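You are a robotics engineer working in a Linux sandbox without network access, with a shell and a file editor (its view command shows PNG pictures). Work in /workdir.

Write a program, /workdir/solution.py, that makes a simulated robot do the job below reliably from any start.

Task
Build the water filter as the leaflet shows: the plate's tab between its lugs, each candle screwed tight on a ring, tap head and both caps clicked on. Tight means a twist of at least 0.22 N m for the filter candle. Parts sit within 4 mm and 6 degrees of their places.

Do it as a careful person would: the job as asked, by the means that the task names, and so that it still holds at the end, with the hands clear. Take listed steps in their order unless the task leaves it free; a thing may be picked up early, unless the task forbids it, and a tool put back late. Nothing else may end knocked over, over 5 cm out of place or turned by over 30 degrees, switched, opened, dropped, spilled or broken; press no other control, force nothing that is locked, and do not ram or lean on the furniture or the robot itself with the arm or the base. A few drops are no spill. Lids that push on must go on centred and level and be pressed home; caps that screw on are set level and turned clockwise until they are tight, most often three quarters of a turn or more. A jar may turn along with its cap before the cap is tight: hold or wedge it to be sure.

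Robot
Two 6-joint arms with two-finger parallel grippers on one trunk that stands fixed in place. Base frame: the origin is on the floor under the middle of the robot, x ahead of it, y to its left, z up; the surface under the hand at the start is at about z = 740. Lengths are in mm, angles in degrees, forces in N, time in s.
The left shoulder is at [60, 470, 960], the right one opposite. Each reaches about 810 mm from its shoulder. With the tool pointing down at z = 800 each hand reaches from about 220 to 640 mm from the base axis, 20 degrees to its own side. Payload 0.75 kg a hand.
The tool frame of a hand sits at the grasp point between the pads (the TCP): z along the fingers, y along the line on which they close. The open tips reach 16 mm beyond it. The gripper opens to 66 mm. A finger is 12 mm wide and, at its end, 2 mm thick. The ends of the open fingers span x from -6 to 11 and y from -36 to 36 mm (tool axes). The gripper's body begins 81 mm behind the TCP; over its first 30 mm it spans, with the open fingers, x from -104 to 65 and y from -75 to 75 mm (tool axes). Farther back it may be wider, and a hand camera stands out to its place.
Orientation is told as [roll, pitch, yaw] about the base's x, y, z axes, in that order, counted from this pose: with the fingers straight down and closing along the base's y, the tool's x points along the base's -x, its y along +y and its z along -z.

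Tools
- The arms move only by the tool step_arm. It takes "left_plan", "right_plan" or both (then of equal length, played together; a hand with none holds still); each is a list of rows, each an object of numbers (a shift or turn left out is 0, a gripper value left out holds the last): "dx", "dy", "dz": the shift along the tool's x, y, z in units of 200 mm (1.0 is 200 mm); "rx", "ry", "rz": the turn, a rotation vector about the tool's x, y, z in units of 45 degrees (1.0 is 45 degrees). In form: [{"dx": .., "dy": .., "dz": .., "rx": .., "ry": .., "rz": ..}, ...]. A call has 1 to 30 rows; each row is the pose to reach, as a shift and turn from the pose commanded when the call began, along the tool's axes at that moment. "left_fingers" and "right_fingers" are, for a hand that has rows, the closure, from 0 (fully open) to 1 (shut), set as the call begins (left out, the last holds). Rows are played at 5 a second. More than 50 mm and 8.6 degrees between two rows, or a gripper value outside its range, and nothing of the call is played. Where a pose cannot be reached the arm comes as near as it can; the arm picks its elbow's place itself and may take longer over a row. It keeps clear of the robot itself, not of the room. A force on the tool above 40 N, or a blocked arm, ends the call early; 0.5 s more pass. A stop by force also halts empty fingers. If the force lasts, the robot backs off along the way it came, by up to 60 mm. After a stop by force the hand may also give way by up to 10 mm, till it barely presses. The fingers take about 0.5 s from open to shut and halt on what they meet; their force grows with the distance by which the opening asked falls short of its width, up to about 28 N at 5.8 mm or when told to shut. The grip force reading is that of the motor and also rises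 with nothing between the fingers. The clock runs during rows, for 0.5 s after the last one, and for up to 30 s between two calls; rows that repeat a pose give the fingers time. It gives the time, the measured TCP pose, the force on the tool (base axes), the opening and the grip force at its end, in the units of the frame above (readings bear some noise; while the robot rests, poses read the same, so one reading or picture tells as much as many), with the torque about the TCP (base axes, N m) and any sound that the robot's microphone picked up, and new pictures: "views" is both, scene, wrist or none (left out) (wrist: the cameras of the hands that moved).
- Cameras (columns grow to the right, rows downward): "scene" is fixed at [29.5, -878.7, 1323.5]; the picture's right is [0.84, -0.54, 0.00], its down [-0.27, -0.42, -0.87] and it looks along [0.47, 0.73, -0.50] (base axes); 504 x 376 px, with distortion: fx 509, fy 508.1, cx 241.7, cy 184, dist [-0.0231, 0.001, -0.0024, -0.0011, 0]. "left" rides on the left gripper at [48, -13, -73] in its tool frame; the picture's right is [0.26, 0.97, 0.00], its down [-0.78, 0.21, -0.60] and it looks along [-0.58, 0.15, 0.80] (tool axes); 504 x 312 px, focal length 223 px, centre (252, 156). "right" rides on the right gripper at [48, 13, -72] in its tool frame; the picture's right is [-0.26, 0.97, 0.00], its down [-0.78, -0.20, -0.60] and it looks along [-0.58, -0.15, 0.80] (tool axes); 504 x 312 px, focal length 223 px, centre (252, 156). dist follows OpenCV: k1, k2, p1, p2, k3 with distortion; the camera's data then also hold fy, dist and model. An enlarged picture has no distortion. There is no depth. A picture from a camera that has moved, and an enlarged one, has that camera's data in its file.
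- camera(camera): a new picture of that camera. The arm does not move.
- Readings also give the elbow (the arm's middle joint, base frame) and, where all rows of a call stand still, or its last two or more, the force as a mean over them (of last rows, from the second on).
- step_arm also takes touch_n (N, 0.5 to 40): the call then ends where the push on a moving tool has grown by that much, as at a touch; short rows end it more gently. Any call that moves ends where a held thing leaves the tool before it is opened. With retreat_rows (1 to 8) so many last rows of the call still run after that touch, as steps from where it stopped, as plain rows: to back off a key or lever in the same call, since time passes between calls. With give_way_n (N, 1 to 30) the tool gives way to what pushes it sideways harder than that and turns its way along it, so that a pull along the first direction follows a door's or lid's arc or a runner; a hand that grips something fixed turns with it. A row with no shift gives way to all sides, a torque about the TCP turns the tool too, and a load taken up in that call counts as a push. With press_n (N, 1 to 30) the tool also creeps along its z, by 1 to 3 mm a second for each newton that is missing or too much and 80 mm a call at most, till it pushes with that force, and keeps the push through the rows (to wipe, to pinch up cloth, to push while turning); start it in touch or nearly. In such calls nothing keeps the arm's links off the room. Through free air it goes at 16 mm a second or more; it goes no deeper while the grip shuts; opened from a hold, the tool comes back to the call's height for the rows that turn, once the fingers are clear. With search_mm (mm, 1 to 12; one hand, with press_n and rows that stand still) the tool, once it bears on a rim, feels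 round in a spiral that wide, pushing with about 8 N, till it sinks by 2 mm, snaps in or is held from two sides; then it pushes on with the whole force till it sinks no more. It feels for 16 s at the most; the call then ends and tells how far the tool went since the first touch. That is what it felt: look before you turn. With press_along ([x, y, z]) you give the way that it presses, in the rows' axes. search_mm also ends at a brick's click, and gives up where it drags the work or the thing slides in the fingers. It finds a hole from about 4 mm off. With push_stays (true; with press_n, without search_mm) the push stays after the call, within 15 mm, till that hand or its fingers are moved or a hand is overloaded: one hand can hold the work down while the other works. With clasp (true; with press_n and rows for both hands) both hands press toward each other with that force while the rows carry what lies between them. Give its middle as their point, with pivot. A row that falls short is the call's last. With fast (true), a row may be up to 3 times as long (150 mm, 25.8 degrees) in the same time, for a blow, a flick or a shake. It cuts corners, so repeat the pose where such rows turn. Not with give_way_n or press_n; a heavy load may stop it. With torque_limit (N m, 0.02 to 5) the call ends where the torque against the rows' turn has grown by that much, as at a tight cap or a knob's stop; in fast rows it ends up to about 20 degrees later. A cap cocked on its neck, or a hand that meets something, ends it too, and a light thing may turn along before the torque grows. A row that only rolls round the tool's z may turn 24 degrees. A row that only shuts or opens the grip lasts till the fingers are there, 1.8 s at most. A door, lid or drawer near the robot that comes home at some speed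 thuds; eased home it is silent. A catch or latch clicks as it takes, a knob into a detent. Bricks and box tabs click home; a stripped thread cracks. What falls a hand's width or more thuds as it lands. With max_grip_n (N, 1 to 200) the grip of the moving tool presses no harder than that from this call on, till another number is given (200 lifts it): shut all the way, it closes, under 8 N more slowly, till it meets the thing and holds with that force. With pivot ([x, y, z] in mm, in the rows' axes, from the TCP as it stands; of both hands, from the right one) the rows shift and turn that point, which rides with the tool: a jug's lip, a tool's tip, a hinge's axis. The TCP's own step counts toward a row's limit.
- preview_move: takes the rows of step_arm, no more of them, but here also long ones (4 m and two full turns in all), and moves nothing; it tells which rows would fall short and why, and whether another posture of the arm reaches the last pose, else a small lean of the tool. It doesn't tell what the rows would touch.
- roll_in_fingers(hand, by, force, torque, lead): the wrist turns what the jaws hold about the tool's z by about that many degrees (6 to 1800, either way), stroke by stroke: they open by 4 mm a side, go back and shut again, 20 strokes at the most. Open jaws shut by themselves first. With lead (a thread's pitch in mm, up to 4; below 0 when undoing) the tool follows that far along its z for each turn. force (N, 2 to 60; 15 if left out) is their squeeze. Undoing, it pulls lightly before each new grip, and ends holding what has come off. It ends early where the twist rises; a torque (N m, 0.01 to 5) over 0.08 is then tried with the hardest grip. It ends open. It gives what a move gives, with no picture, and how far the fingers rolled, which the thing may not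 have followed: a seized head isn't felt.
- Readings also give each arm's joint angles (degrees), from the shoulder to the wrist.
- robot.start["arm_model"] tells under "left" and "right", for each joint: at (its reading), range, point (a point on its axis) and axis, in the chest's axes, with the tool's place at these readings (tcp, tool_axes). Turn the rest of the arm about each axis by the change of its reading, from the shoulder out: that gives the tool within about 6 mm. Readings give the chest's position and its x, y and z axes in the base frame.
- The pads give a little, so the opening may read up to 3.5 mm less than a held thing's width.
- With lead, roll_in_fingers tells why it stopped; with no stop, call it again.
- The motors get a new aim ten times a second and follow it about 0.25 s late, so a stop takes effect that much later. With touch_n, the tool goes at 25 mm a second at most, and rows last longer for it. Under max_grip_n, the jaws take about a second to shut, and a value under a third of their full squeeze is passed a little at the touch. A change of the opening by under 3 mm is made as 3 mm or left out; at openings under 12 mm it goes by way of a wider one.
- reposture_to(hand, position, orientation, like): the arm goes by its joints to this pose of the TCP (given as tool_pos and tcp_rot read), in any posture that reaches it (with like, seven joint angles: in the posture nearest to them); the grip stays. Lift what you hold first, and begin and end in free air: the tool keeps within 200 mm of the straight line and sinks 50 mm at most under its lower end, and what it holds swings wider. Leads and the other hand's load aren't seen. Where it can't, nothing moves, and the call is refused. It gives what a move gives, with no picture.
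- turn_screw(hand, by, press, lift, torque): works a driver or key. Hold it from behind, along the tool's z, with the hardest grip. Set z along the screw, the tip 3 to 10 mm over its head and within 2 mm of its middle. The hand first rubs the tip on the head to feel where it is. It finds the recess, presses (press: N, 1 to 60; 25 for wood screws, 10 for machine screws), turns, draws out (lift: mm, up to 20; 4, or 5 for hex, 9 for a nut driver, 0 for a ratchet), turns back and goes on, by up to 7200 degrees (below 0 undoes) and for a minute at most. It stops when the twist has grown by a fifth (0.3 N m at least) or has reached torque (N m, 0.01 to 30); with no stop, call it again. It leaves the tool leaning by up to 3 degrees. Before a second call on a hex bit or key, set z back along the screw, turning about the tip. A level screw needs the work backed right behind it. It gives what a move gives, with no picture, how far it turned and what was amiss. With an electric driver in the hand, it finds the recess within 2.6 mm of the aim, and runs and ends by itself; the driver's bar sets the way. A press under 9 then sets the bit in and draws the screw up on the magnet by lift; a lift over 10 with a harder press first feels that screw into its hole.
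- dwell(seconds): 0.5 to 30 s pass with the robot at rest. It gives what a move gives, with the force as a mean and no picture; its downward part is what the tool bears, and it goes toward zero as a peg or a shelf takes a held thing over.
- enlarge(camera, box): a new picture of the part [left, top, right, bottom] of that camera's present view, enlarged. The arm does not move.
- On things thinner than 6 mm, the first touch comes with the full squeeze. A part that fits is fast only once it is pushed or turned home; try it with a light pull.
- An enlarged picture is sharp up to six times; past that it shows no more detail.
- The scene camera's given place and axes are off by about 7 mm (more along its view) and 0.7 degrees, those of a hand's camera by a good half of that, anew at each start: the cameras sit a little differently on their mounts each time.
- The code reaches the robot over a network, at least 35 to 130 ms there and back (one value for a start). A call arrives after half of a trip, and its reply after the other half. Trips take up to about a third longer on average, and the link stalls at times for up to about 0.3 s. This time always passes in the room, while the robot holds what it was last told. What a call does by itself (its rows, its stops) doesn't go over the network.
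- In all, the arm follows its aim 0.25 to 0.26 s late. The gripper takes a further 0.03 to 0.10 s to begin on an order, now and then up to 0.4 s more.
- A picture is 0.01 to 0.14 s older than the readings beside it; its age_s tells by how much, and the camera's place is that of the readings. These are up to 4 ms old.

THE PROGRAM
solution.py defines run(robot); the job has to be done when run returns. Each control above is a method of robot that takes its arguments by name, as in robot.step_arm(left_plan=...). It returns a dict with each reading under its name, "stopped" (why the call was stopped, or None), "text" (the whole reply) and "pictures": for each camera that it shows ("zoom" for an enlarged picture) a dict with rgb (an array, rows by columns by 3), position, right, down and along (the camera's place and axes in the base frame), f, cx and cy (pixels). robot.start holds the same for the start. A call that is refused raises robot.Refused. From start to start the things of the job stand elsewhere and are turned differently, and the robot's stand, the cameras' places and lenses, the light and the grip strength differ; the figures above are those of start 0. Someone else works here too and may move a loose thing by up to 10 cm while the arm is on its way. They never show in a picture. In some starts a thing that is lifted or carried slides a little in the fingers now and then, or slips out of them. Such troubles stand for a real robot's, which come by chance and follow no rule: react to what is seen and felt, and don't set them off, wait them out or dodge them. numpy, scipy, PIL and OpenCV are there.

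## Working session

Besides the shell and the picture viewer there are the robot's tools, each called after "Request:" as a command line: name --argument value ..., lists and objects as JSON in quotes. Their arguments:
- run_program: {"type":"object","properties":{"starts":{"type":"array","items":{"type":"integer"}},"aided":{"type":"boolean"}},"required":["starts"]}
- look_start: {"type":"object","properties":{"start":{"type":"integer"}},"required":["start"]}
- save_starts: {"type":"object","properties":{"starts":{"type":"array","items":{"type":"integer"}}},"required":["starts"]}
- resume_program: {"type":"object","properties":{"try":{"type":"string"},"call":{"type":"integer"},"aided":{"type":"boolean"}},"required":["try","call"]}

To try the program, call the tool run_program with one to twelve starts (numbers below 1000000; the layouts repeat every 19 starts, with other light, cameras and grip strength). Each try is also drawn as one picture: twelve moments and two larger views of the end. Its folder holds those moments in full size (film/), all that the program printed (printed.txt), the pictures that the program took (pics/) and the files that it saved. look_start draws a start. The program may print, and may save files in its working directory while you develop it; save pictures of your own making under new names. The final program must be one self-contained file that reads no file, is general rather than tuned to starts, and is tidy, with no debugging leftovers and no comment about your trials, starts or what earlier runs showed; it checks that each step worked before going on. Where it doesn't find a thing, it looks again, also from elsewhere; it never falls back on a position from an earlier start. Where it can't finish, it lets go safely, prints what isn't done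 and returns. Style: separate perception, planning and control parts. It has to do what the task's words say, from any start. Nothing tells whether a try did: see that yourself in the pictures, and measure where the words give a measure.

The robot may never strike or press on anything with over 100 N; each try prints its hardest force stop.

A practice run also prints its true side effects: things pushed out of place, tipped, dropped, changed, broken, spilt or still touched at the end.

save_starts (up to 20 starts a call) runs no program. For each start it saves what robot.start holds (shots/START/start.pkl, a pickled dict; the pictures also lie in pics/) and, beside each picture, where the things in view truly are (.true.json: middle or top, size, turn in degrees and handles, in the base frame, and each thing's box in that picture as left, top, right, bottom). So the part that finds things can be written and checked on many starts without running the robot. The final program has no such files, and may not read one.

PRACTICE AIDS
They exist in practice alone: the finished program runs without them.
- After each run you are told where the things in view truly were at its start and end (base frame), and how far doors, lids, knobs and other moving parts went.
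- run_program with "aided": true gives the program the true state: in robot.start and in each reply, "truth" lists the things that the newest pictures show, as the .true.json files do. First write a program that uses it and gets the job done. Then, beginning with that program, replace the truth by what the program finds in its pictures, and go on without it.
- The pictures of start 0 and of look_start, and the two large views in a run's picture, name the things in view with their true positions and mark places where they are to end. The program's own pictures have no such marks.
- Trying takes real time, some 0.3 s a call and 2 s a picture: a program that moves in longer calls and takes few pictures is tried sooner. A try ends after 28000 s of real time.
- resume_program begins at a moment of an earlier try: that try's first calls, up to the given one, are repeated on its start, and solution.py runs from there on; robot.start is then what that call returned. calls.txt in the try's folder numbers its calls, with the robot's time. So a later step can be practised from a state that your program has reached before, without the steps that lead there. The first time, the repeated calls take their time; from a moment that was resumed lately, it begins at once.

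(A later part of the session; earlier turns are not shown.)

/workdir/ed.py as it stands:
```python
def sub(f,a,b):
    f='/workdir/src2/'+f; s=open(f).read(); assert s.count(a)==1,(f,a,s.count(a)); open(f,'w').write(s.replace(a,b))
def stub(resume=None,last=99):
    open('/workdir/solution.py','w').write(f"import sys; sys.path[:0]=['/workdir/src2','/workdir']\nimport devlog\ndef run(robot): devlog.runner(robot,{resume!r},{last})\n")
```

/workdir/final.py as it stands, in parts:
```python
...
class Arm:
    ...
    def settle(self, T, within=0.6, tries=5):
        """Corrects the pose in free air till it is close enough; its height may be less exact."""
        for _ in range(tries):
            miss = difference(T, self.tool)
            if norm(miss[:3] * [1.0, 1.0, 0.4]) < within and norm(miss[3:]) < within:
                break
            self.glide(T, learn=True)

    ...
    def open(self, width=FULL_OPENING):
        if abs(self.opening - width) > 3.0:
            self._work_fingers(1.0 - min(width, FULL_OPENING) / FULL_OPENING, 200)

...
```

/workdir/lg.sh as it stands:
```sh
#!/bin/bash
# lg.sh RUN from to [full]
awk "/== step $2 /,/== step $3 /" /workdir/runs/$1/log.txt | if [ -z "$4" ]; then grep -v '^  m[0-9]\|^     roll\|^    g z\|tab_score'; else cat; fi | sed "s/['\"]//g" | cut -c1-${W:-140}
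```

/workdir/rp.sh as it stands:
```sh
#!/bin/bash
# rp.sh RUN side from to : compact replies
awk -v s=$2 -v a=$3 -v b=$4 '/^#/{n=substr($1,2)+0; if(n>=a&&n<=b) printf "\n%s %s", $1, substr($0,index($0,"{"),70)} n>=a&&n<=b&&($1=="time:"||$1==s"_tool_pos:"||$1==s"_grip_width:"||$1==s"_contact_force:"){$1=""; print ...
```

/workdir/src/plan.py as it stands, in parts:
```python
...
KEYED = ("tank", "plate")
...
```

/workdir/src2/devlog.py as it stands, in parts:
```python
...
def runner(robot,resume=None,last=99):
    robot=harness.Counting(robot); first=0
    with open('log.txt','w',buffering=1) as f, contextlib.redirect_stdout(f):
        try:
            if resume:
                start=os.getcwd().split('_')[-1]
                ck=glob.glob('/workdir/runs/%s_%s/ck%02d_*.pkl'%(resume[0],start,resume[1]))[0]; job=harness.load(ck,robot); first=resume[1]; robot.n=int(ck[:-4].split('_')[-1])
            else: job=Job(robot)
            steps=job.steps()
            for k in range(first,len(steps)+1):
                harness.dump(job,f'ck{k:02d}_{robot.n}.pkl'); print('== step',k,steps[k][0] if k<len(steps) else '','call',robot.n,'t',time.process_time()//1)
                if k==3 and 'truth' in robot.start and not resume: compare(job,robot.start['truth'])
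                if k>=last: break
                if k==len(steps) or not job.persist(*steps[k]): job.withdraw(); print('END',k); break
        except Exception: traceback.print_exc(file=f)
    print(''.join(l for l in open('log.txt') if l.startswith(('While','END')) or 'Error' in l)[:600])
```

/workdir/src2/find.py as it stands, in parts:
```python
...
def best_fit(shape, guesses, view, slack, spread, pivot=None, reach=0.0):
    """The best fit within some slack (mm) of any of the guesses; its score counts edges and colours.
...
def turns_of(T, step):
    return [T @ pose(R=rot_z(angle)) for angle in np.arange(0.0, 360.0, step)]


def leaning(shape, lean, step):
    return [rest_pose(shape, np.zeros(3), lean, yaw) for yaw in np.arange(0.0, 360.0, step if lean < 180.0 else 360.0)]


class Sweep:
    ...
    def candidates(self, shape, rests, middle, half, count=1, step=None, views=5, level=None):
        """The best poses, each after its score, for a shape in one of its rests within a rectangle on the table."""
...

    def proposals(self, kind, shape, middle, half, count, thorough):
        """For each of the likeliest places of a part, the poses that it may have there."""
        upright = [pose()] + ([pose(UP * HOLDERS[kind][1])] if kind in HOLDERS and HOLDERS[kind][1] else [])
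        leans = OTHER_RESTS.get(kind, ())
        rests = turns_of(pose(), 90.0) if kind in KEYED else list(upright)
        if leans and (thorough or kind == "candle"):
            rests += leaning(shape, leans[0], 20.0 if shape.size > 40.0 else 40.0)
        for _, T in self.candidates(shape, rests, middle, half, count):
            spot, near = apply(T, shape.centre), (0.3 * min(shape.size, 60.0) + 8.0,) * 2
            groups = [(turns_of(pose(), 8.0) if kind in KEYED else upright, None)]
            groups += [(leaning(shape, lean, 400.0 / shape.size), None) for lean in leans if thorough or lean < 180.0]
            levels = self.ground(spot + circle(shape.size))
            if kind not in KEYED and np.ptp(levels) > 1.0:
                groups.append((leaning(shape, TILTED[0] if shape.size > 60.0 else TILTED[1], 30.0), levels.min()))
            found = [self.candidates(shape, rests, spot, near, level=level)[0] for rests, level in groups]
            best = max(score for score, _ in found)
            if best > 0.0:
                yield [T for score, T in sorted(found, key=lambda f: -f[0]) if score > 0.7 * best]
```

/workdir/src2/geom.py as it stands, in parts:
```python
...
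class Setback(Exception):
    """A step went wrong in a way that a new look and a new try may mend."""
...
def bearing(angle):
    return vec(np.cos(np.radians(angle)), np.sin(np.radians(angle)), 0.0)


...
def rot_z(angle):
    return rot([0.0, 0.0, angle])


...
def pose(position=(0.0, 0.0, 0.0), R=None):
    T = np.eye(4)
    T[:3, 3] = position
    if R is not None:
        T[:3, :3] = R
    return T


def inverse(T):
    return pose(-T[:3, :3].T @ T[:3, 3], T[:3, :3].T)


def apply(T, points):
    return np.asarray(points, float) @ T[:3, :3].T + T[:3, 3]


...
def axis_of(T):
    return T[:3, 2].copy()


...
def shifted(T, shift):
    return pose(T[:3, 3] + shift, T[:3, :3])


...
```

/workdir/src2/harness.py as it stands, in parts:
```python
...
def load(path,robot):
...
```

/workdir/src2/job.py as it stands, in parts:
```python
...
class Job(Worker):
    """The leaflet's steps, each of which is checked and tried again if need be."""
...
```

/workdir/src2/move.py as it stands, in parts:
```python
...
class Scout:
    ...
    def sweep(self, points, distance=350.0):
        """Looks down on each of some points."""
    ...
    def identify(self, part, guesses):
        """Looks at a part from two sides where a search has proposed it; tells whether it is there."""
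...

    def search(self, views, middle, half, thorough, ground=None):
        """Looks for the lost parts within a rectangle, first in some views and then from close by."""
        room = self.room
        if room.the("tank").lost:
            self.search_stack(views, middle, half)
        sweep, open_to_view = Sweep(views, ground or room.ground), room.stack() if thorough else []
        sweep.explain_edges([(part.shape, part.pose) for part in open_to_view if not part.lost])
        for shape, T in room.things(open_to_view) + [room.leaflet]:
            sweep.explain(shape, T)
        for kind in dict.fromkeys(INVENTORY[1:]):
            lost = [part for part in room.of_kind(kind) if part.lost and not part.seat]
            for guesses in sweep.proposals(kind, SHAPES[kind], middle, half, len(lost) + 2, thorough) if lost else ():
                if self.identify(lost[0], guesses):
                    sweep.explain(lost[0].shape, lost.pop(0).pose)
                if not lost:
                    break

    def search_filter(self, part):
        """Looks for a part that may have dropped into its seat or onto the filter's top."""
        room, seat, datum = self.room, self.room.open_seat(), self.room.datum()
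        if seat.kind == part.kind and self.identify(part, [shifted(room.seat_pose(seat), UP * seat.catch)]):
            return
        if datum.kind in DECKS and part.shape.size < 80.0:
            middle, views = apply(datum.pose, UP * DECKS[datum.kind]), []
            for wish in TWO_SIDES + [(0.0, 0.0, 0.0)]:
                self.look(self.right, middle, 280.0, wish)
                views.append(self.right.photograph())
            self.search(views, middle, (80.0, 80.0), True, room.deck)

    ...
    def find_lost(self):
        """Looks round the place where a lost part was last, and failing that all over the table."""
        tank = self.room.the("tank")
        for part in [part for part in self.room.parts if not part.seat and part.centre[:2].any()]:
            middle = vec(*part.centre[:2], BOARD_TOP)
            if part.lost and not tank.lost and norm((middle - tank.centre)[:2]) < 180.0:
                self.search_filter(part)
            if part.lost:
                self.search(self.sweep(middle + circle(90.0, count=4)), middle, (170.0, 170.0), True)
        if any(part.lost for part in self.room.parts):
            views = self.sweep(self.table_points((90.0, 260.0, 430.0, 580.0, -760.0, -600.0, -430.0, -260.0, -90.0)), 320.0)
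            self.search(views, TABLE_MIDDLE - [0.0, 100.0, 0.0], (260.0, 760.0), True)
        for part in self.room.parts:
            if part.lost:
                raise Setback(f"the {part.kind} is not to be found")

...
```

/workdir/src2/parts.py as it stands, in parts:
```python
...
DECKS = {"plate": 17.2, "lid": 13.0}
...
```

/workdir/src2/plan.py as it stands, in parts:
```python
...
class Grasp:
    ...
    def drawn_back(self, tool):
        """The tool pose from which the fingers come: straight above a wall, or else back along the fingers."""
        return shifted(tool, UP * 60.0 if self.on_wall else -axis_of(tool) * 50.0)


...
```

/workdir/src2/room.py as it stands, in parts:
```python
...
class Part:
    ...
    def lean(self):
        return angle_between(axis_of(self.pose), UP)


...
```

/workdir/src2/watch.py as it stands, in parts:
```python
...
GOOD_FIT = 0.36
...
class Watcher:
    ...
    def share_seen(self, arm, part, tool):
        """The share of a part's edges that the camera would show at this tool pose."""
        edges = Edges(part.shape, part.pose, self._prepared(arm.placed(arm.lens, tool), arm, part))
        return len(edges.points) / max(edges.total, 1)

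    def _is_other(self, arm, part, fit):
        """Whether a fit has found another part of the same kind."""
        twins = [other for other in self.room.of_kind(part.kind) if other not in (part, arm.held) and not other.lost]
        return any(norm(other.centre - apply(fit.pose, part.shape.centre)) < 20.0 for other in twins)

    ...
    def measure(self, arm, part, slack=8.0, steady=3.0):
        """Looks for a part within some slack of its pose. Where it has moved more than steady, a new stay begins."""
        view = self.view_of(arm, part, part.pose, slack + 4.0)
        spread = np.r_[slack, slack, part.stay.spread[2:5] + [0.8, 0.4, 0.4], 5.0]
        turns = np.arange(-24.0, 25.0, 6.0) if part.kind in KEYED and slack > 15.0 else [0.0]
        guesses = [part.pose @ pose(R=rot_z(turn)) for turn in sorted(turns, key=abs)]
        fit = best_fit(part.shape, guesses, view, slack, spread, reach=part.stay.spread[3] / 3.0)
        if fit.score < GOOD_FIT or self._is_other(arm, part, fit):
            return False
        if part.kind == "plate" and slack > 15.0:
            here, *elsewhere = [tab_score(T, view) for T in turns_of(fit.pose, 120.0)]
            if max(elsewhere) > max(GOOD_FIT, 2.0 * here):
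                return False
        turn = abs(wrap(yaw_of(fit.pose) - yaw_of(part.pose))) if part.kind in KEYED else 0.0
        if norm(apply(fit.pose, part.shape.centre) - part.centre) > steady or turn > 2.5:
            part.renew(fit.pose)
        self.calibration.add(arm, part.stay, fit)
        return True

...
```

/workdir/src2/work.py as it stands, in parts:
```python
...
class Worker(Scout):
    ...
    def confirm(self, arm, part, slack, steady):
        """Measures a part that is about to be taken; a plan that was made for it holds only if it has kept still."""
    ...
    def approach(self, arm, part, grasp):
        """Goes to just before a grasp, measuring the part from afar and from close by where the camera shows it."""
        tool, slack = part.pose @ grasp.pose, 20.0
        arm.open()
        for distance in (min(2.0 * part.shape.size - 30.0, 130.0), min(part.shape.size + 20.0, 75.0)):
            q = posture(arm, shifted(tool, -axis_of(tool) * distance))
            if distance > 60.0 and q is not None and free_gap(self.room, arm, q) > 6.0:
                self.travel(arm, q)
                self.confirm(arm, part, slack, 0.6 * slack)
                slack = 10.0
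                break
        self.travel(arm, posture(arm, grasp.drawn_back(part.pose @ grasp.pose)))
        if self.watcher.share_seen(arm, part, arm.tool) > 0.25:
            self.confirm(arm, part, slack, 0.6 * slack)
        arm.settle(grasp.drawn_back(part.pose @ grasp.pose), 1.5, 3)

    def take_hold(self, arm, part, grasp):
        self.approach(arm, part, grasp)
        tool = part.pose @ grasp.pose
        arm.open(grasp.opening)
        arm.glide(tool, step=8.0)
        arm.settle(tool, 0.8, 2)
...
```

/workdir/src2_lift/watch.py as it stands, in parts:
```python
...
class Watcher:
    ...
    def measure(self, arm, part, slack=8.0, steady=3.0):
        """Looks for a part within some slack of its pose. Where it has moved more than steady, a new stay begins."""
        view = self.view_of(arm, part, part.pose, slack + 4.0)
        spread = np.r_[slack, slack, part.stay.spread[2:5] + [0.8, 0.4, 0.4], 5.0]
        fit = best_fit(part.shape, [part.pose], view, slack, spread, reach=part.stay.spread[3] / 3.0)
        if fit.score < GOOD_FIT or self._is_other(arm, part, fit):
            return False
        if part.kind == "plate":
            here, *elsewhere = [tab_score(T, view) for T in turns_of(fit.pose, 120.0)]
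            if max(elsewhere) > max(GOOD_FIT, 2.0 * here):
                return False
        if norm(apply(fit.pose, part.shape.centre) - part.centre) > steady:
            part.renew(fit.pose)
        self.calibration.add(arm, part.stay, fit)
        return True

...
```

```bash
cd /workdir; cat > /tmp/e3.py <<'EOF'
from ed import *
sub('find.py','''    def proposals(self, kind, shape, middle, half, count, thorough):
        """For each of the likeliest places of a part, the poses that it may have there."""
''','''    def tumbles(self, kind, shape, middle, half, count):
        """The likeliest poses of a part that has fallen and may lean on anything."""
        step = max(550.0 / shape.size, 8.0)
        leans = np.arange(step, 50.0 if kind in DECKS else 91.0, step)
        rests = [T for lean in leans for T in leaning(shape, lean, step / bearing(lean)[1])]
        for score, T in self.candidates(shape, rests, middle, half, count, max(shape.size / 10.0, 4.0), 4):
            if kind in KEYED:
                spot = apply(T, shape.centre) * [1.0, 1.0, 0.0]
                T = self.candidates(shape, turns_of(shifted(T, -spot), 8.0), spot, (10.0, 10.0), level=0.0)[0][1]
            if score > 0.0:
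                yield [T]

    def proposals(self, kind, shape, middle, half, count, thorough):
        """For each of the likeliest places of a part, the poses that it may have there."""
''')
sub('move.py','''    def search(self, views, middle, half, thorough, ground=None):
        """Looks for the lost parts within a rectangle, first in some views and then from close by."""
''','''    def search(self, views, middle, half, thorough, ground=None, fallen=None):
        """Looks for the lost parts within a rectangle, first in some views and then from close by.

        A fallen part that has none of its usual rests is looked for at any lean.
        """
''')
sub('move.py','''                if not lost:
                    break

''','''                if not lost:
                    break
        if fallen is not None and fallen.lost:
            any(self.identify(fallen, guesses) for guesses in sweep.tumbles(fallen.kind, fallen.shape, middle, half, 3))

''')
sub('move.py','''(80.0, 80.0), True, room.deck)''','''(80.0, 80.0), True, room.deck, part)''')
sub('move.py','''middle, (170.0, 170.0), True)
''','''middle, (170.0, 170.0), True, None, part)
''')
sub('plan.py','''        """The tool pose from which the fingers come: straight above a wall, or else back along the fingers."""
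        return shifted(tool, UP * 60.0 if self.on_wall else -axis_of(tool) * 50.0)''','''        """The tool pose from which the fingers come: straight over a wall, or else back along the fingers."""
        return shifted(tool, axis_of(tool @ inverse(self.pose)) * 60.0 if self.on_wall else -axis_of(tool) * 50.0)''')
sub('work.py','''        if self.watcher.share_seen(arm, part, arm.tool) > 0.25:
            self.confirm(arm, part, slack, 0.6 * slack)
        arm.settle(grasp.drawn_back(part.pose @ grasp.pose), 1.5, 3)

    def take_hold(self, arm, part, grasp):
        self.approach(arm, part, grasp)
        tool = part.pose @ grasp.pose
        arm.open(grasp.opening)
''','''        in_view = self.watcher.share_seen(arm, part, arm.tool) > 0.25
        if in_view:
            self.confirm(arm, part, slack, 0.6 * slack)
        arm.settle(grasp.drawn_back(part.pose @ grasp.pose), 1.5, 3)
        arm.open(grasp.opening)
        if in_view and self.watcher.share_seen(arm, part, arm.tool) > 0.2:
            self.confirm(arm, part, 8.0, 3.0)

    def take_hold(self, arm, part, grasp):
        self.approach(arm, part, grasp)
        tool = part.pose @ grasp.pose
''')
sub('devlog.py','''                ck=glob.glob('/workdir/runs/%s_%s/ck%02d_*.pkl'%(resume[0],start,resume[1]))[0]; job=harness.load(ck,robot); first=resume[1]; robot.n=int(ck[:-4].split('_')[-1])
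            else: job=Job(robot)
            steps=job.steps()
''','''                d='/workdir/runs/%s_%s/'%(resume[0],start)
                ck=d+resume[1]+'.pkl' if isinstance(resume[1],str) else glob.glob(d+'ck%02d_*.pkl'%resume[1])[0]
                job=harness.load(ck,robot); robot.n=int(ck[:-4].split('_')[-1])
                first=max(int(c[-30:].split('ck')[1][:2]) for c in glob.glob(d+'ck*.pkl') if int(c[:-4].split('_')[-1])<=robot.n) if isinstance(resume[1],str) else resume[1]
            else: job=Job(robot)
            steps=job.steps()
            if resume and isinstance(resume[1],str):
                once=[1]; st=steps[first][1]
                def again():
                    if once: raise Setback('resumed%d'%once.pop())
                    st()
                steps[first]=steps[first][0],again
''')
stub(('047','fail_154'),4)
EOF
python3 /tmp/e3.py
```

```text
(no output)
```

Request:
resume_program --try "047_start32" --call 154 --aided true

```text
start 32: the program ran to its end; ended at 724 s after 204 calls; force stops 0; side effects: none; picture: runs/048_start32/film.png
truly, at the start (base frame, mm): filter tank middle [468.0, -69.0, 848.0], turned -91.0 degrees; candle plate middle [511.0, 136.0, 780.0], turned -91.0 degrees; sealing ring middle [379.0, -182.0, 762.0], turned -91.0 degrees; sealing ring middle [378.0, -252.0, 762.0], turned -91.0 degrees; sealing ring middle [377.0, -322.0, 762.0], turned -91.0 degrees; filter barrel middle [531.0, -261.0, 819.0], turned -87.0 degrees; filter lid middle [363.0, 263.0, 766.0], turned -91.0 degrees; strainer cup middle [499.0, 323.0, 773.0], turned -55.0 degrees; filter candle middle [550.0, -440.0, 803.0], turned -91.0 degrees; filter candle middle [455.0, -438.0, 803.0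], turned -91.0 degrees; filter candle middle [360.0, -437.0, 803.0], turned -91.0 degrees; dust cap middle [325.0, 119.0, 760.0], turned -91.0 degrees; tap head middle [328.0, 29.0, 766.0], turned -91.0 degrees; black work board middle [436.0, -68.0, 754.0], turned -91.0 degrees
truly, at the end (base frame, mm): filter tank middle [368.0, -652.0, 837.0], turned 171.0 degrees; candle plate middle [511.0, 136.0, 780.0], turned -91.0 degrees; sealing ring middle [379.0, -183.0, 762.0], turned -132.0 degrees; sealing ring middle [378.0, -253.0, 762.0], turned -106.0 degrees; sealing ring middle [378.0, -321.0, 762.0], turned -104.0 degrees; filter barrel middle [257.0, -901.0, 807.0], turned 137.0 degrees; filter lid middle [363.0, 263.0, 766.0], turned -91.0 degrees; strainer cup middle [499.0, 323.0, 773.0], turned -55.0 degrees; filter candle middle [321.0, -326.0, 803.0], turned -60.0 degrees; filter candle middle [360.0, -437.0, 803.0], turned -91.0 degrees; dust cap middle [325.0, 119.0, 760.0], turned -91.0 degrees; tap head middle [328.0, 29.0, 766.0], turned -91.0 degrees
While placing the tank: resumed1.
```

```bash
cd /workdir; ./lg.sh 048_start32 3 4 | head -70; ls runs/048_start32/film
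```

```text
== step 3 placing the tank call 154 t 1.0
While placing the tank: resumed1.
 < identify (barrel, False, 2, [523.2 -383.8 749.4 lean 8.0 yaw -120.0], [530.9 -261.4 751.8 lean 1.2 yaw -2.7]) 1s
 < identify (barrel, False, 2, [630.6 -259.3 749.4 lean 8.0 yaw -150.0], [530.9 -261.4 751.8 lean 1.2 yaw -2.7]) 1s
 < identify (barrel, False, 1, [531.2 -312.2 749.4 lean 8.0 yaw 120.0], [530.9 -261.4 751.8 lean 1.2 yaw -2.7]) 1s
 < identify (barrel, True, 1, [526.8 -368.4 803.2 lean 40.0 yaw 87.1], [519.1 -362.7 802.6 lean 38.7 yaw 89.0]) 1s
 > review (barrel, [519.1 -362.7 802.6 lean 38.7 yaw 89.0])
 < next_transfer (right, 6.2, (wall, -1, 25), False) 7s
 > take_hold (right, barrel, (wall, -1, 25), [519.4 -362.9 802.8 lean 38.9 yaw 94.6], call, 191)
 < take_hold (open, 1.5) 1s
 > set_down (right, [266.1 -902.4 740.0 lean 0.0 yaw 0.0])
 < lower 3.9 0s
 > review (candle, [457.7 -435.2 752.4 lean 0.1 yaw -0.2])
 < next_transfer (right, 0.1, (top, 62.0, 0), False) 1s
 > take_hold (right, candle, (top, 62.0, 0), [457.4 -435.3 752.4 lean 0.0 yaw -0.2], call, 217)
 < take_hold (open, 47.0) 1s
 > set_down (right, [218.3 -731.7 740.0 lean 0.0 yaw 0.0])
 < lower 0.4 0s
 > review (candle, [552.5 -436.3 752.3 lean 0.0 yaw -0.3])
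 < next_transfer (right, 0.1, (top, 62.0, 0), False) 2s
 > take_hold (right, candle, (top, 62.0, 0), [552.3 -436.2 752.3 lean 0.0 yaw -0.3], call, 242)
 < take_hold (open, 47.0) 1s
 > set_down (right, [323.7 -323.1 752.0 lean 0.0 yaw 0.0])
 < lower 0.7 0s
 < next_drag (right, (wall, 1, 25), 37, [512.3 -435.5 752.0 lean 0.0 yaw 104.2]) 1s
 > take_hold (right, tank, (wall, 1, 25), [504.6 -65.8 751.9 lean 0.0 yaw 179.6], call, 265)
 < take_hold (open, 2.9) 1s
    heave miss [ 2.3 -4.2  1.6 -0.5 -0.1 -0.6] F [19.3 12.   0.8] el 83 open 2.7 true slip (array([ 4.8, -0.1, -1. , 19. ]), 0)
    heave miss [-1.3 -0.8  1.6  0.1  0.3 -0.6] F [15.8 14.1 -0.5] el 90 open 2.7 true slip (array([ 7.2, -4.5, -1.8, 17.7]), 0)
    heave miss [ 1.2 -3.4  1.8 -0.1  0.2 -0.7] F [16.5 11.3 -0.6] el 95 open 2.7 true slip (array([ 7.1, -4. , -1.6, 18.5]), 0)
    heave miss [-0.1 -1.7  1.9  0.1  0.1 -0.9] F [17.5 11.  -1. ] el 101 open 2.7 true slip (array([ 6. , -6.6, -2. , 17.4]), 0)
    heave miss [-0.3  0.6  1.5 -0.1  0.  -0.3] F [13.7 13.3  0. ] el 105 open 2.7 true slip (array([ 4.4, -6.4, -1.3, 19.2]), 0)
    heave miss [-0.5 -0.9  1.8 -0.2  0.1 -0.1] F [13.4 11.8  0.2] el 109 open 2.7 true slip (array([ 2.7, -6.7, -1.5, 18.4]), 0)
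    heave miss [-0.7 -1.3  1.6 -0.1  0.2  0.1] F [13.5  9.9  0.2] el 112 open 2.7 true slip (array([ 1.6, -6.3, -1.3, 19.4]), 0)
    heave miss [ 0.3  0.1  1.5 -0.1 -0.2 -0.1] F [13.3  9.5  0.1] el 114 open 2.7 true slip (array([ 1.8, -6.6, -1.5, 19.6]), 0)
    heave miss [ 0.2  0.1  1.5 -0.2 -0.1 -0.1] F [13.9  6.  -0.3] el 116 open 2.7 true slip (array([ 0.7, -6.4, -1.4, 19.6]), 0)
    heave miss [ 0.3 -0.9  1.5 -0.2 -0.1 -0. ] F [15.5  6.6  0.5] el 116 open 2.7 true slip (array([-0.2, -5.2, -1.4, 19.5]), 0)
 < lower 1.6 0s
 > review (tank, [513.3 -436.4 752.0 lean 0.0 yaw 104.4])
 < next_drag (right, (wall, 1, 0), 27, [379.0 -683.8 752.0 lean 0.0 yaw 89.2]) 2s
 > take_hold (right, tank, (wall, 1, 0), [515.2 -438.2 752.0 lean 0.1 yaw 124.9], call, 310)
 < take_hold (open, 1.8) 1s
    heave miss [-2.8 -0.5 -2.3  0.2  0.6  0.5] F [20.9 -0.6 -3.1] el 92 open 1.3 true slip (array([-7.7, -1.5,  1.4, -6.8]), 1)
    heave miss [-1.1 -6.5 -1.4 -0.5  0.2  0. ] F [-17.4   7.3  -7.2] el 90 open 1.3 true slip (array([-8.5,  0.6,  2.1, -7. ]), 0)
    heave miss [-1.5 -5.6 -1.  -0.6  0.3 -0.1] F [-17.2   7.3  -8. ] el 87 open 1.3 true slip (array([-8.9, -0.1,  1.9, -6.9]), 0)
    heave miss [-3.7 -2.3 -5.8  0.5  0.8 -0.5] F [19.8 -5.9 -5.4] el 93 open 1.3 true slip (array([-7.7, -0.5,  0.8, -6.7]), 2)
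    heave miss [-5.  -2.4 -6.5  0.4  1.1 -0.7] F [17.3 -7.9 -7.7] el 101 open 1.3 true slip (array([-6.9,  1.2,  1. , -7.5]), 2)
    heave miss [-8.1 -3.7 -6.4  0.2  1.2 -0.4] F [ 12.8 -11.1  -9.6] el 104 open 1.4 true slip (array([-7.2, -0.2, -2.8, -8.6]), 2)
    heave miss [-7.4 -4.1 -8.6 -0.1  1.4 -0.4] F [ 13.  -13.8  -9.9] el 105 open 1.3 true slip (array([-7.1,  1.2, -3.1, -8.6]), 2)
 < lower -1.3 0s
 > review (tank, [370.7 -693.7 740.0 lean 0.0 yaw 88.9])
== step 4 fitting the tap head call 358 t 75.0
00_0s.png
01_30s.png
02_66s.png
03_92s.png
04_115s.png
05_151s.png
06_216s.png
07_274s.png
08_359s.png
09_464s.png
10_612s.png
11_724s.png
```

```bash
cd /workdir; for d in runs/046_* runs/047_*; do echo "$d: $(awk '/next_drag/{printf " || %s %s %s n=%s ", $3,$5,$6,$7} /take_hold .\(.open/{o=$4} /heave miss/{split($0,a,"true slip"); gsub(/[^-0-9., ]/,"",a[2]); split(a[2],b,","); printf "%d/%d ", b[4],b[5]}' $d/log.txt | sed "s/[',)(]//g" | cut -c1-330)"; done
```

```text
runs/046_start20:  || right -1 -30 n=37 1/0 0/3 -3/7 -2/6 -2/6 0/3 0/1 0/0 1/0 1/0  || right 1 0 n=25 6/0 6/1 5/2 5/2 5/2 6/3 5/4 
runs/046_start22:  || right 1 35 n=37 0/1 0/2 0/1 1/0 7/0 4/0 2/0 5/0 7/1 2/4  || right 1 0 n=23 -14/1 -15/1 -15/1 -15/1 -16/1 -15/2 
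runs/046_start23:  || right -1 -30 n=37 -2/0 -4/5 -3/2 -5/5 -4/2 -3/0 -2/0 -2/0 -2/0 -3/0  || right 1 15 n=26 -29/1 -28/1 -28/1 -28/2 -28/2 -26/3 -27/3 
runs/046_start24:  || right -1 -30 n=37 2/0 2/0 2/1 1/1 2/0 3/0 2/0 3/0 3/0 2/0  || right 1 0 n=23 4/1 3/0 2/2 4/2 3/2 3/4 
runs/046_start25:  || right -1 -30 n=40 0/0 -1/3 0/0 0/0 -1/1 0/1 0/2 -1/2 -1/3 -2/4  || right 1 0 n=21 5/1 5/1 5/1 4/1 3/1 3/2 
runs/046_start38:  || right 1 15 n=39 6/0 6/0 6/0 6/1 6/0 6/0 6/0 7/0 6/0 6/0  || right 1 0 n=18 -3/0 -3/1 -3/0 -5/3 -5/3 
runs/047_start20:  || right -1 -30 n=37 0/0 0/3 0/1 0/1 1/0 0/0 0/0 1/0 1/0 0/0  || right 1 0 n=24 -15/0 -16/1 -17/2 -17/2 -17/2 -16/3 
runs/047_start25:  || right -1 -30 n=40 0/0 -2/3 0/0 0/1 0/1 0/1 -1/2 -2/4 -1/3 -1/3  || right 1 0 n=21 5/1 5/1 5/2 5/1 3/1 2/2 
runs/047_start27:  || right -1 -30 n=37 0/0 0/1 0/2 -1/4 -1/3 -1/3 0/0 0/0 0/0 0/0  || right 1 0 n=27 -9/0 -9/0 -8/0 -9/1 -10/1 -9/1 -10/1 
runs/047_start28:  || right -1 -30 n=37 1/0 0/1 1/0 0/0 0/0 1/0 1/0 1/0 1/0 0/0  || right 1 0 n=29 -18/0 -19/0 -18/1 -18/1 -19/1 -22/1 -20/1 -19/1 
runs/047_start30:  || right -1 -30 n=37 0/0 -4/7 -3/7 -2/3 -6/8 -5/8 -4/6 -2/2 -1/1 0/0  || right 1 0 n=28 -8/0 -9/1 -8/0 -9/1 -9/1 -11/1 -9/1 
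runs/047_start31:  || right 1 35 n=37 -19/1 -21/5 -20/3 -21/4 -19/2 -18/0 -18/0 -18/0 -18/1 -19/1  || right 1 0 n=25 6/1 5/2 5/2 4/3 4/4 6/3 6/3 
runs/047_start32: 
runs/047_start38:  || right 1 15 n=40 15/0 14/0 14/0 14/0 14/0 16/0 16/0 14/0 14/0 15/0  || right 1 0 n=19 4/0 3/1 3/1 4/1 3/4 
```

```bash
cd /workdir; for r in 048_start32 047_start31 046_start23; do ./lg.sh $r 3 4 1 | grep -A4 "take_hold (right, tank" | cut -c1-110; done
```

```text
 > take_hold (right, tank, (wall, 1, 25), [504.6 -65.8 751.9 lean 0.0 yaw 179.6], call, 265)
  m40 tank 0.72/0.23 d [  2.5   0.8  -0.2   0.3  -0.1 -24. ] 0.5s
 < take_hold (open, 2.9) 1s
    heave miss [ 2.3 -4.2  1.6 -0.5 -0.1 -0.6] F [19.3 12.   0.8] el 83 open 2.7 true slip (array([ 4.8, -0.1,
  m41 hand tank 0.72/0.12 d [ 6.7  4.4  0.3  0.8 -0.2 -4.5] 0.7s
--
 > take_hold (right, tank, (wall, 1, 0), [515.2 -438.2 752.0 lean 0.1 yaw 124.9], call, 310)
  m53 tank 0.59/0.30 d [ 1.2 -0.7 -0.9 -0.1 -0.2 12. ] 0.3s
  m54 tank 0.60/0.25 d [ 1.1 -0.  -0.7 -0.2 -0.3  0. ] 0.1s
 < take_hold (open, 1.8) 1s
    heave miss [-2.8 -0.5 -2.3  0.2  0.6  0.5] F [20.9 -0.6 -3.1] el 92 open 1.3 true slip (array([-7.7, -1.5,
 > take_hold (right, tank, (wall, 1, 35), [576.5 -8.5 752.0 lean 0.0 yaw -178.2], call, 292)
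  m96 tank 0.52/0.23 d [ 3.9  1.2 -0.9  0.  -0.2 12. ] 0.3s
 < take_hold (open, 3.2) 1s
    heave miss [ 1.4 -6.9  1.4 -1.1  0.3 -0.6] F [23.7 21.  -0.1] el 63 open 2.8 true slip (array([  6.8,   0.
  m97 hand tank 0.16/0.03 d [ 4.5  0.2 -0.2  0.1  0.2 -4. ] 0.5s
--
 > take_hold (right, tank, (wall, 1, 0), [611.1 -381.2 752.1 lean 0.0 yaw 89.9], call, 339)
  m109 tank 0.64/0.37 d [  1.1  -1.3  -0.7  -0.3  -0.2 -11.9] 0.4s
  m110 tank 0.65/0.29 d [-0.1 -0.5 -0.1 -0.4 -0.1  0.2] 0.1s
 < take_hold (open, 1.2) 1s
    heave miss [ 1.6 -4.6 -0.2 -0.2 -0.3  0.4] F [25.7  3.3 -0.7] el 74 open 1.2 true slip (array([-2.9, -4.9,
 > take_hold (right, tank, (wall, -1, -30), [601.6 -43.4 752.0 lean 0.0 yaw -179.3], call, 248)
  m87 tank 0.60/0.84 d [ 0.5  1.2 -0.2  0.1  0.1 -0. ] 0.4s
  m88 tank 0.61/0.75 d [-0.1  0.3 -0.3  0.1  0.1  0.2] 0.1s
 < take_hold (open, 3.8) 1s
    heave miss [ 1.8 -3.3  4.  -0.9  0.   0.6] F [18.9 13.3 -2.7] el 60 open 3.4 true slip (array([ 5. ,  0.7,
--
 > take_hold (right, tank, (wall, 1, 15), [621.0 -408.6 752.0 lean 0.0 yaw 105.4], call, 299)
  m102 tank 0.66/0.24 d [ 1.  -0.8 -1.  -0.3 -0.2 23.9] 0.4s
 < take_hold (open, 1.9) 1s
    heave miss [-2.2 -1.1 -1.3  0.1  0.4 -0.3] F [23.3  1.6  0. ] el 78 open 1.1 true slip (array([ 10.5,  -3.
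  m103 hand tank 0.77/0.15 d [ 5.7 -2.4  0.2  0.2  0.1 -5.2] 0.7s
```

```bash
cd /workdir; cat > /tmp/e4.py <<'EOF'
from ed import *
sub('watch.py','''        turns = np.arange(-24.0, 25.0, 6.0) if part.kind in KEYED and slack > 15.0 else [0.0]
        guesses = [part.pose @ pose(R=rot_z(turn)) for turn in sorted(turns, key=abs)]
        fit = best_fit(part.shape, guesses, view, slack, spread, reach=part.stay.spread[3] / 3.0)
        if fit.score < GOOD_FIT or self._is_other(arm, part, fit):
            return False
        if part.kind == "plate" and slack > 15.0:
''','''        fit = best_fit(part.shape, [part.pose], view, slack, spread, reach=part.stay.spread[3] / 3.0)
        may_have_turned = part.kind in KEYED and slack > 15.0
        if may_have_turned:
            turns = [part.pose @ pose(R=rot_z(side * turn)) for turn in (7.0, 14.0, 21.0, 28.0) for side in (-1, 1)]
            other = best_fit(part.shape, turns, view, slack, spread, reach=part.stay.spread[3] / 3.0)
            fit = other if other.score > fit.score + 0.02 and other.gain > fit.gain + 3.0 else fit
        if fit.score < GOOD_FIT or self._is_other(arm, part, fit):
            return False
        if may_have_turned and part.kind == "plate":
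''')
sub('work.py','''        tool, slack = part.pose @ grasp.pose, 20.0
''','''        tool, slack = part.pose @ grasp.pose, 15.0
''')
sub('work.py','''                self.confirm(arm, part, slack, 0.6 * slack)
                slack = 10.0''','''                self.confirm(arm, part, slack, 0.7 * slack)
                slack = 10.0''')
sub('work.py','''        if in_view:
            self.confirm(arm, part, slack, 0.6 * slack)''','''        if in_view:
            self.confirm(arm, part, slack, 0.7 * slack)''')
stub(None,99)
EOF
python3 /tmp/e4.py
```

```text
(no output)
```

Request:
run_program --starts '[32,33,34,35,36,37,39,40]' --aided true

```text
start 32: the program ran to its end; ended at 1158 s after 633 calls; force stops 0; side effects: none; picture: runs/049_start32/film.png
truly, at the start (base frame, mm): filter tank middle [468.0, -69.0, 848.0], turned -91.0 degrees; candle plate middle [511.0, 136.0, 780.0], turned -91.0 degrees; sealing ring middle [379.0, -182.0, 762.0], turned -91.0 degrees; sealing ring middle [378.0, -252.0, 762.0], turned -91.0 degrees; sealing ring middle [377.0, -322.0, 762.0], turned -91.0 degrees; filter barrel middle [531.0, -261.0, 819.0], turned -87.0 degrees; filter lid middle [363.0, 263.0, 766.0], turned -91.0 degrees; strainer cup middle [499.0, 323.0, 773.0], turned -55.0 degrees; filter candle middle [550.0, -440.0, 803.0], turned -91.0 degrees; filter candle middle [455.0, -438.0, 803.0], turned -91.0 degrees; filter candle middle [360.0, -437.0, 803.0], turned -91.0 degrees; dust cap middle [325.0, 119.0, 760.0], turned -91.0 degrees; tap head middle [328.0, 29.0, 766.0], turned -91.0 degrees; black work board middle [436.0, -68.0, 754.0], turned -91.0 degrees
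truly, at the end (base frame, mm): filter tank middle [368.0, -659.0, 837.0], turned -178.0 degrees; candle plate middle [371.0, -688.0, 945.0], turned -177.0 degrees; sealing ring middle [379.0, -182.0, 762.0], turned -91.0 degrees; sealing ring middle [378.0, -252.0, 762.0], turned -91.0 degrees; sealing ring middle [377.0, -322.0, 762.0], turned -91.0 degrees; filter barrel middle [262.0, -865.0, 807.0], turned -158.0 degrees; filter lid middle [363.0, 263.0, 766.0], turned -91.0 degrees; filter candle middle [174.0, -713.0, 791.0], turned -10.0 degrees; filter candle middle [322.0, -325.0, 803.0], turned -60.0 degrees; filter candle middle [360.0, -437.0, 803.0], turned -91.0 degrees; dust cap middle [325.0, 119.0, 760.0], turned -91.0 degrees; tap head middle [364.0, -569.0, 869.0], turned 123.0 degrees; vent cap middle [371.0, -697.0, 971.0], turned -25.0 degrees
While placing the tank: the right arm stopped: stopped in row 10 (right hand): the held thing left the tool; the commanded pose is now the measured one.
While fitting the plate: the plate does not sit right.
While fitting the ring: the ring is not where it was.
While fitting the ring: the ring is not where it was.
While fitting the ring: the ring is not where it was.
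While fitting the ring: the ring is not where it was.
While fitting the ring: the ring is not where it was.
While fitting the ring: the ring is not where it was.
While fitting the ring: the ring is not where it was.
While fitting

start 33: the program ran to its end; ended at 2054 s after 1171 calls; force stops 0; side effects: none; picture: runs/049_start33/film.png
truly, at the start (base frame, mm): filter tank middle [464.0, -23.0, 848.0], turned -89.0 degrees; candle plate middle [501.0, 182.0, 780.0], turned -89.0 degrees; sealing ring middle [378.0, -139.0, 762.0], turned -89.0 degrees; sealing ring middle [379.0, -209.0, 762.0], turned -89.0 degrees; sealing ring middle [380.0, -279.0, 762.0], turned -89.0 degrees; filter barrel middle [507.0, -258.0, 819.0], turned 0.0 degrees; filter lid middle [369.0, 413.0, 764.0], turned -70.0 degrees; strainer cup middle [585.0, 420.0, 767.0], turned -110.0 degrees; filter candle middle [556.0, -392.0, 803.0], turned -89.0 degrees; filter candle middle [461.0, -393.0, 803.0], turned -89.0 degrees; filter candle middle [366.0, -394.0, 803.0], turned -89.0 degrees; dust cap middle [316.0, 178.0, 760.0], turned 0.0 degrees; tap head middle [321.0, 71.0, 766.0], turned -89.0 degrees; vent cap middle [324.0, -186.0, 761.0], turned 75.0 degrees; black work board middle [432.0, -23.0, 754.0], turned -89.0 degrees
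truly, at the end (base frame, mm): filter tank middle [411.0, -605.0, 836.0], turned -174.0 degrees; candle plate middle [415.0, -633.0, 944.0], turned -175.0 degrees; filter barrel middle [415.0, -641.0, 1000.0], turned -3.0 degrees; filter lid middle [414.0, -641.0, 1074.0], turned 56.0 degrees; strainer cup middle [413.0, -642.0, 1082.0], turned 63.0 degrees; filter candle middle [453.0, -615.0, 989.0], turned -92.0 degrees; filter candle middle [374.0, -623.0, 989.0], turned -138.0 degrees; filter candle middle [420.0, -688.0, 989.0], turned -152.0 degrees; dust cap middle [413.0, -642.0, 1101.0], turned -98.0 degrees; tap head middle [402.0, -516.0, 869.0], turned 142.0 degrees; vent cap middle [416.0, -642.0, 971.0], turned 127.0 degrees
While fitting the barrel: the filter has moved.
END 17

start 34: the program ran to its end; ended at 2140 s after 1203 calls; force stops 0; side effects: none; picture: runs/049_start34/film.png
truly, at the start (base frame, mm): filter tank middle [522.0, 98.0, 848.0], turned -87.0 degrees; candle plate middle [552.0, 305.0, 780.0], turned -87.0 degrees; sealing ring middle [441.0, -21.0, 762.0], turned -87.0 degrees; sealing ring middle [444.0, -91.0, 762.0], turned -87.0 degrees; sealing ring middle [447.0, -160.0, 762.0], turned -87.0 degrees; filter barrel middle [632.0, -133.0, 819.0], turned -91.0 degrees; filter lid middle [396.0, 423.0, 766.0], turned -87.0 degrees; strainer cup middle [600.0, 490.0, 773.0], turned 101.0 degrees; filter candle middle [627.0, -267.0, 803.0], turned -87.0 degrees; filter candle middle [532.0, -272.0, 803.0], turned -87.0 degrees; filter candle middle [438.0, -276.0, 803.0], turned -87.0 degrees; dust cap middle [384.0, 282.0, 760.0], turned 26.0 degrees; tap head middle [376.0, 187.0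, 766.0], turned -87.0 degrees; vent cap middle [373.0, -59.0, 761.0], turned -87.0 degrees; black work board middle [491.0, 97.0, 754.0], turned -87.0 degrees
truly, at the end (base frame, mm): filter tank middle [409.0, -478.0, 837.0], turned -147.0 degrees; candle plate middle [424.0, -502.0, 944.0], turned -149.0 degrees; sealing ring middle [450.0, -470.0, 935.0], turned -120.0 degrees; sealing ring middle [452.0, -550.0, 935.0], turned -162.0 degrees; sealing ring middle [383.0, -510.0, 935.0], turned 94.0 degrees; filter barrel middle [345.0, -854.0, 807.0], turned 94.0 degrees; filter lid middle [396.0, 423.0, 766.0], turned -87.0 degrees; strainer cup middle [600.0, 490.0, 773.0], turned 101.0 degrees; filter candle middle [451.0, -470.0, 989.0], turned -21.0 degrees; filter candle middle [382.0, -510.0, 989.0], turned -124.0 degrees; filter candle middle [452.0, -549.0, 989.0], turned -124.0 degrees; dust cap middle [384.0, 282.0, 760.0], turned 26.0 degrees; tap head middle [361.0, -402.0, 869.0], turned 140.0 degrees; vent cap middle [428.0, -510.0, 971.0], turned -146.0 degrees
While fitting the barrel: the filter has moved.
While fitting the barrel: the filter has moved.
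While fitting the barrel: the barrel is not where it was.
While fitting the barrel: the filter has moved.
While fitting the barrel: the filter has moved.
While fitting the barrel: the filter has moved.
While fitting the barrel: the filter has moved.
While fitting the barrel: the filter has moved.
END 13

start 35: the program ran to its end; ended at 2133 s after 1215 calls; force stops 2, the hardest at 40 N; side effects: none; picture: runs/049_start35/film.png
truly, at the start (base frame, mm): filter tank middle [537.0, 83.0, 848.0], turned -92.0 degrees; candle plate middle [583.0, 287.0, 780.0], turned -92.0 degrees; sealing ring middle [447.0, -29.0, 762.0], turned -92.0 degrees; sealing ring middle [445.0, -99.0, 762.0], turned -92.0 degrees; sealing ring middle [442.0, -169.0, 762.0], turned -92.0 degrees; filter barrel middle [579.0, -133.0, 819.0], turned -92.0 degrees; filter lid middle [437.0, 417.0, 766.0], turned -92.0 degrees; strainer cup middle [632.0, 492.0, 773.0], turned -171.0 degrees; filter candle middle [613.0, -290.0, 803.0], turned -92.0 degrees; filter candle middle [504.0, -265.0, 776.0], turned 40.0 degrees; filter candle middle [424.0, -283.0, 803.0], turned -92.0 degrees; dust cap middle [382.0, 271.0, 760.0], turned -101.0 degrees; tap head middle [399.0, 183.0, 766.0], turned -92.0 degrees; vent cap middle [388.0, -45.0, 761.0], turned 134.0 degrees; black work board middle [506.0, 84.0, 754.0], turned -92.0 degrees
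truly, at the end (base frame, mm): filter tank middle [420.0, -490.0, 836.0], turned -167.0 degrees; candle plate middle [427.0, -518.0, 944.0], turned -168.0 degrees; filter barrel middle [430.0, -526.0, 1000.0], turned 110.0 degrees; filter lid middle [430.0, -525.0, 1074.0], turned 147.0 degrees; strainer cup middle [431.0, -525.0, 1082.0], turned 56.0 degrees; filter candle middle [463.0, -496.0, 989.0], turned -164.0 degrees; filter candle middle [439.0, -572.0, 989.0], turned 32.0 degrees; filter candle middle [386.0, -513.0, 989.0], turned -133.0 degrees; dust cap middle [431.0, -525.0, 1101.0], turned 156.0 degrees; tap head middle [401.0, -403.0, 868.0], turned 93.0 degrees; vent cap middle [429.0, -527.0, 971.0], turned 101.0 degrees
While placing the tank: the right arm stopped: stopped in row 7 (right hand): the held thing left the tool; the commanded pose is now the measured one.
END 17

start 36: the program ran to its end; ended at 2080 s after 1171 calls; force stops 0; side effects: none; picture: runs/049_start36/film.png
truly, at the start (base frame, mm): filter tank middle [475.0, 39.0, 848.0], turned -88.0 degrees; candle plate middle [506.0, 245.0, 780.0], turned -88.0 degrees; sealing ring middle [394.0, -80.0, 762.0], turned -88.0 degrees; sealing ring middle [397.0, -150.0, 762.0], turned -88.0 degrees; sealing ring middle [400.0, -220.0, 762.0], turned -88.0 degrees; filter barrel middle [584.0, -168.0, 819.0], turned -21.0 degrees; filter lid middle [350.0, 364.0, 766.0], turned -88.0 degrees; strainer cup middle [591.0, 457.0, 773.0], turned 74.0 degrees; filter candle middle [579.0, -327.0, 803.0], turned -88.0 degrees; filter candle middle [481.0, -350.0, 776.0], turned -21.0 degrees; filter candle middle [389.0, -335.0, 803.0], turned -88.0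 degrees; dust cap middle [321.0, 217.0, 760.0], turned -88.0 degrees; tap head middle [330.0, 128.0, 766.0], turned -88.0 degrees; vent cap middle [325.0, -118.0, 761.0], turned -88.0 degrees; black work board middle [444.0, 37.0, 754.0], turned -88.0 degrees; water filter leaflet middle [760.0, 344.0, 873.0], turned -88.0 degrees
truly, at the end (base frame, mm): filter tank middle [402.0, -541.0, 836.0], turned -161.0 degrees; candle plate middle [411.0, -568.0, 944.0], turned -162.0 degrees; filter barrel middle [414.0, -577.0, 1000.0], turned 54.0 degrees; filter lid middle [413.0, -578.0, 1074.0], turned 158.0 degrees; strainer cup middle [412.0, -579.0, 1082.0], turned -48.0 degrees; filter candle middle [428.0, -620.0, 989.0], turned -138.0 degrees; filter candle middle [444.0, -542.0, 989.0], turned 102.0 degrees; filter candle middle [369.0, -567.0, 989.0], turned -121.0 degrees; dust cap middle [412.0, -579.0, 1101.0], turned -176.0 degrees; tap head middle [373.0, -456.0, 868.0], turned 126.0 degrees; vent cap middle [414.0, -576.0, 971.0], turned -51.0 degrees
While fitting the barrel: the filter has moved.
While fitting the strainer: the left arm stopped: stopped in row 21 (left hand): the held thing left the tool; the commanded pose is now the measured one.
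END 17

start 37: the program ran to its end; ended at 2031 s after 1156 calls; force stops 0; side effects: none; picture: runs/049_start37/film.png
truly, at the start (base frame, mm): filter tank middle [531.0, 52.0, 848.0], turned -93.0 degrees; candle plate middle [580.0, 255.0, 780.0], turned -93.0 degrees; sealing ring middle [439.0, -58.0, 762.0], turned -93.0 degrees; sealing ring middle [435.0, -128.0, 762.0], turned -93.0 degrees; sealing ring middle [432.0, -198.0, 762.0], turned -93.0 degrees; filter barrel middle [569.0, -165.0, 819.0], turned -93.0 degrees; filter lid middle [435.0, 387.0, 766.0], turned -93.0 degrees; strainer cup middle [584.0, 451.0, 773.0], turned 51.0 degrees; filter candle middle [620.0, -322.0, 776.0], turned -74.0 degrees; filter candle middle [530.0, -301.0, 776.0], turned 38.0 degrees; filter candle middle [411.0, -312.0, 803.0], turned -93.0 degrees; dust cap middle [393.0, 244.0, 760.0], turned -93.0 degrees; tap head middle [394.0, 154.0, 766.0], turned -93.0 degrees; vent cap middle [367.0, -90.0, 761.0], turned -93.0 degrees; black work board middle [499.0, 54.0, 754.0], turned -93.0 degrees
truly, at the end (base frame, mm): filter tank middle [407.0, -520.0, 836.0], turned -175.0 degrees; candle plate middle [409.0, -549.0, 944.0], turned -176.0 degrees; filter barrel middle [410.0, -557.0, 1000.0], turned -99.0 degrees; filter lid middle [410.0, -557.0, 1074.0], turned 155.0 degrees; strainer cup middle [410.0, -556.0, 1082.0], turned -82.0 degrees; filter candle middle [448.0, -533.0, 989.0], turned -65.0 degrees; filter candle middle [369.0, -538.0, 989.0], turned -33.0 degrees; dust cap middle [410.0, -556.0, 1101.0], turned 170.0 degrees; tap head middle [399.0, -431.0, 868.0], turned 124.0 degrees; vent cap middle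 [410.0, -558.0, 971.0], turned -163.0 degrees
END 17

start 39: the program ran to its end; ended at 2011 s after 1175 calls; force stops 0; side effects: none; picture: runs/049_start39/film.png
truly, at the start (base frame, mm): filter tank middle [515.0, -38.0, 848.0], turned -89.0 degrees; candle plate middle [551.0, 168.0, 780.0], turned -89.0 degrees; sealing ring middle [430.0, -154.0, 762.0], turned -89.0 degrees; sealing ring middle [431.0, -224.0, 762.0], turned -89.0 degrees; sealing ring middle [432.0, -294.0, 762.0], turned -89.0 degrees; filter barrel middle [567.0, -252.0, 819.0], turned -89.0 degrees; filter lid middle [398.0, 290.0, 766.0], turned -89.0 degrees; strainer cup middle [608.0, 327.0, 773.0], turned 147.0 degrees; filter candle middle [609.0, -406.0, 803.0], turned -89.0 degrees; filter candle middle [530.0, -389.0, 776.0], turned 82.0 degrees; filter candle middle [424.0, -402.0, 776.0], turned 118.0 degrees; dust cap middle [361.0, 155.0, 760.0], turned -99.0 degrees; tap head middle [372.0, 55.0, 766.0], turned -89.0 degrees; vent cap middle [361.0, -190.0, 761.0], turned -89.0 degrees; black work board middle [483.0, -38.0, 754.0], turned -89.0 degrees
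truly, at the end (base frame, mm): filter tank middle [373.0, -620.0, 837.0], turned -167.0 degrees; candle plate middle [379.0, -647.0, 944.0], turned -168.0 degrees; filter barrel middle [382.0, -656.0, 1000.0], turned 146.0 degrees; filter lid middle [382.0, -656.0, 1074.0], turned 101.0 degrees; strainer cup middle [382.0, -656.0, 1082.0], turned 7.0 degrees; filter candle middle [337.0, -641.0, 989.0], turned -145.0 degrees; filter candle middle [415.0, -625.0, 989.0], turned -22.0 degrees; filter candle middle [390.0, -701.0, 989.0], turned 23.0 degrees; dust cap middle [382.0, -656.0, 1101.0], turned 152.0 degrees; tap head middle [353.0, -532.0, 868.0], turned 151.0 degrees; vent cap middle [381.0, -656.0, 971.0], turned -62.0 degrees
While placing the tank: the right arm stopped: stopped in row 8 (right hand): the held thing left the tool; the commanded pose is now the measured one.
END 17

start 40: the program ran to its end; ended at 827 s after 372 calls; force stops 0; side effects: none; picture: runs/049_start40/film.png
truly, at the start (base frame, mm): filter tank middle [585.0, 96.0, 848.0], turned -89.0 degrees; candle plate middle [620.0, 302.0, 780.0], turned -89.0 degrees; sealing ring middle [502.0, -21.0, 762.0], turned -89.0 degrees; sealing ring middle [503.0, -91.0, 762.0], turned -89.0 degrees; sealing ring middle [505.0, -161.0, 762.0], turned -89.0 degrees; filter barrel middle [678.0, -117.0, 819.0], turned 40.0 degrees; filter lid middle [475.0, 521.0, 765.0], turned 71.0 degrees; strainer cup middle [658.0, 491.0, 773.0], turned -22.0 degrees; filter candle middle [699.0, -288.0, 776.0], turned -162.0 degrees; filter candle middle [588.0, -274.0, 803.0], turned -89.0 degrees; filter candle middle [493.0, -276.0, 803.0], turned -89.0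 degrees; dust cap middle [434.0, 277.0, 760.0], turned -89.0 degrees; tap head middle [442.0, 188.0, 766.0], turned -89.0 degrees; vent cap middle [459.0, -68.0, 761.0], turned 30.0 degrees; black work board middle [554.0, 95.0, 754.0], turned -89.0 degrees
truly, at the end (base frame, mm): filter tank middle [593.0, 44.0, 848.0], turned -143.0 degrees; candle plate middle [620.0, 302.0, 780.0], turned -89.0 degrees; sealing ring middle [502.0, -21.0, 762.0], turned -89.0 degrees; sealing ring middle [503.0, -91.0, 762.0], turned -89.0 degrees; sealing ring middle [505.0, -161.0, 762.0], turned -89.0 degrees; filter barrel middle [427.0, -802.0, 807.0], turned 36.0 degrees; filter lid middle [475.0, 521.0, 765.0], turned 71.0 degrees; strainer cup middle [658.0, 491.0, 773.0], turned -22.0 degrees; filter candle middle [322.0, -633.0, 791.0], turned -115.0 degrees; filter candle middle [432.0, -290.0, 803.0], turned 121.0 degrees; filter candle middle [493.0, -276.0, 803.0], turned -89.0 degrees; dust cap middle [434.0, 277.0, 760.0], turned -89.0 degrees; tap head middle [442.0, 188.0, 766.0], turned -89.0 degrees; vent cap middle [459.0, -68.0, 761.0], turned 30.0 degrees
While placing the tank: the candle is not where it was.
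While placing the tank: no arm can slide the tank from where it is.
While placing the tank: no arm can slide the tank from where it is.
While placing the tank: no arm can slide the tank from where it is.
While placing the tank: no arm can slide the tank from where it is.
While placing the tank: no arm can slide the tank from where it is.
While placing the tank: no arm can slide the tank from where it is.
While placing the tank: no arm can slide the tank from where it is.
END 3
```

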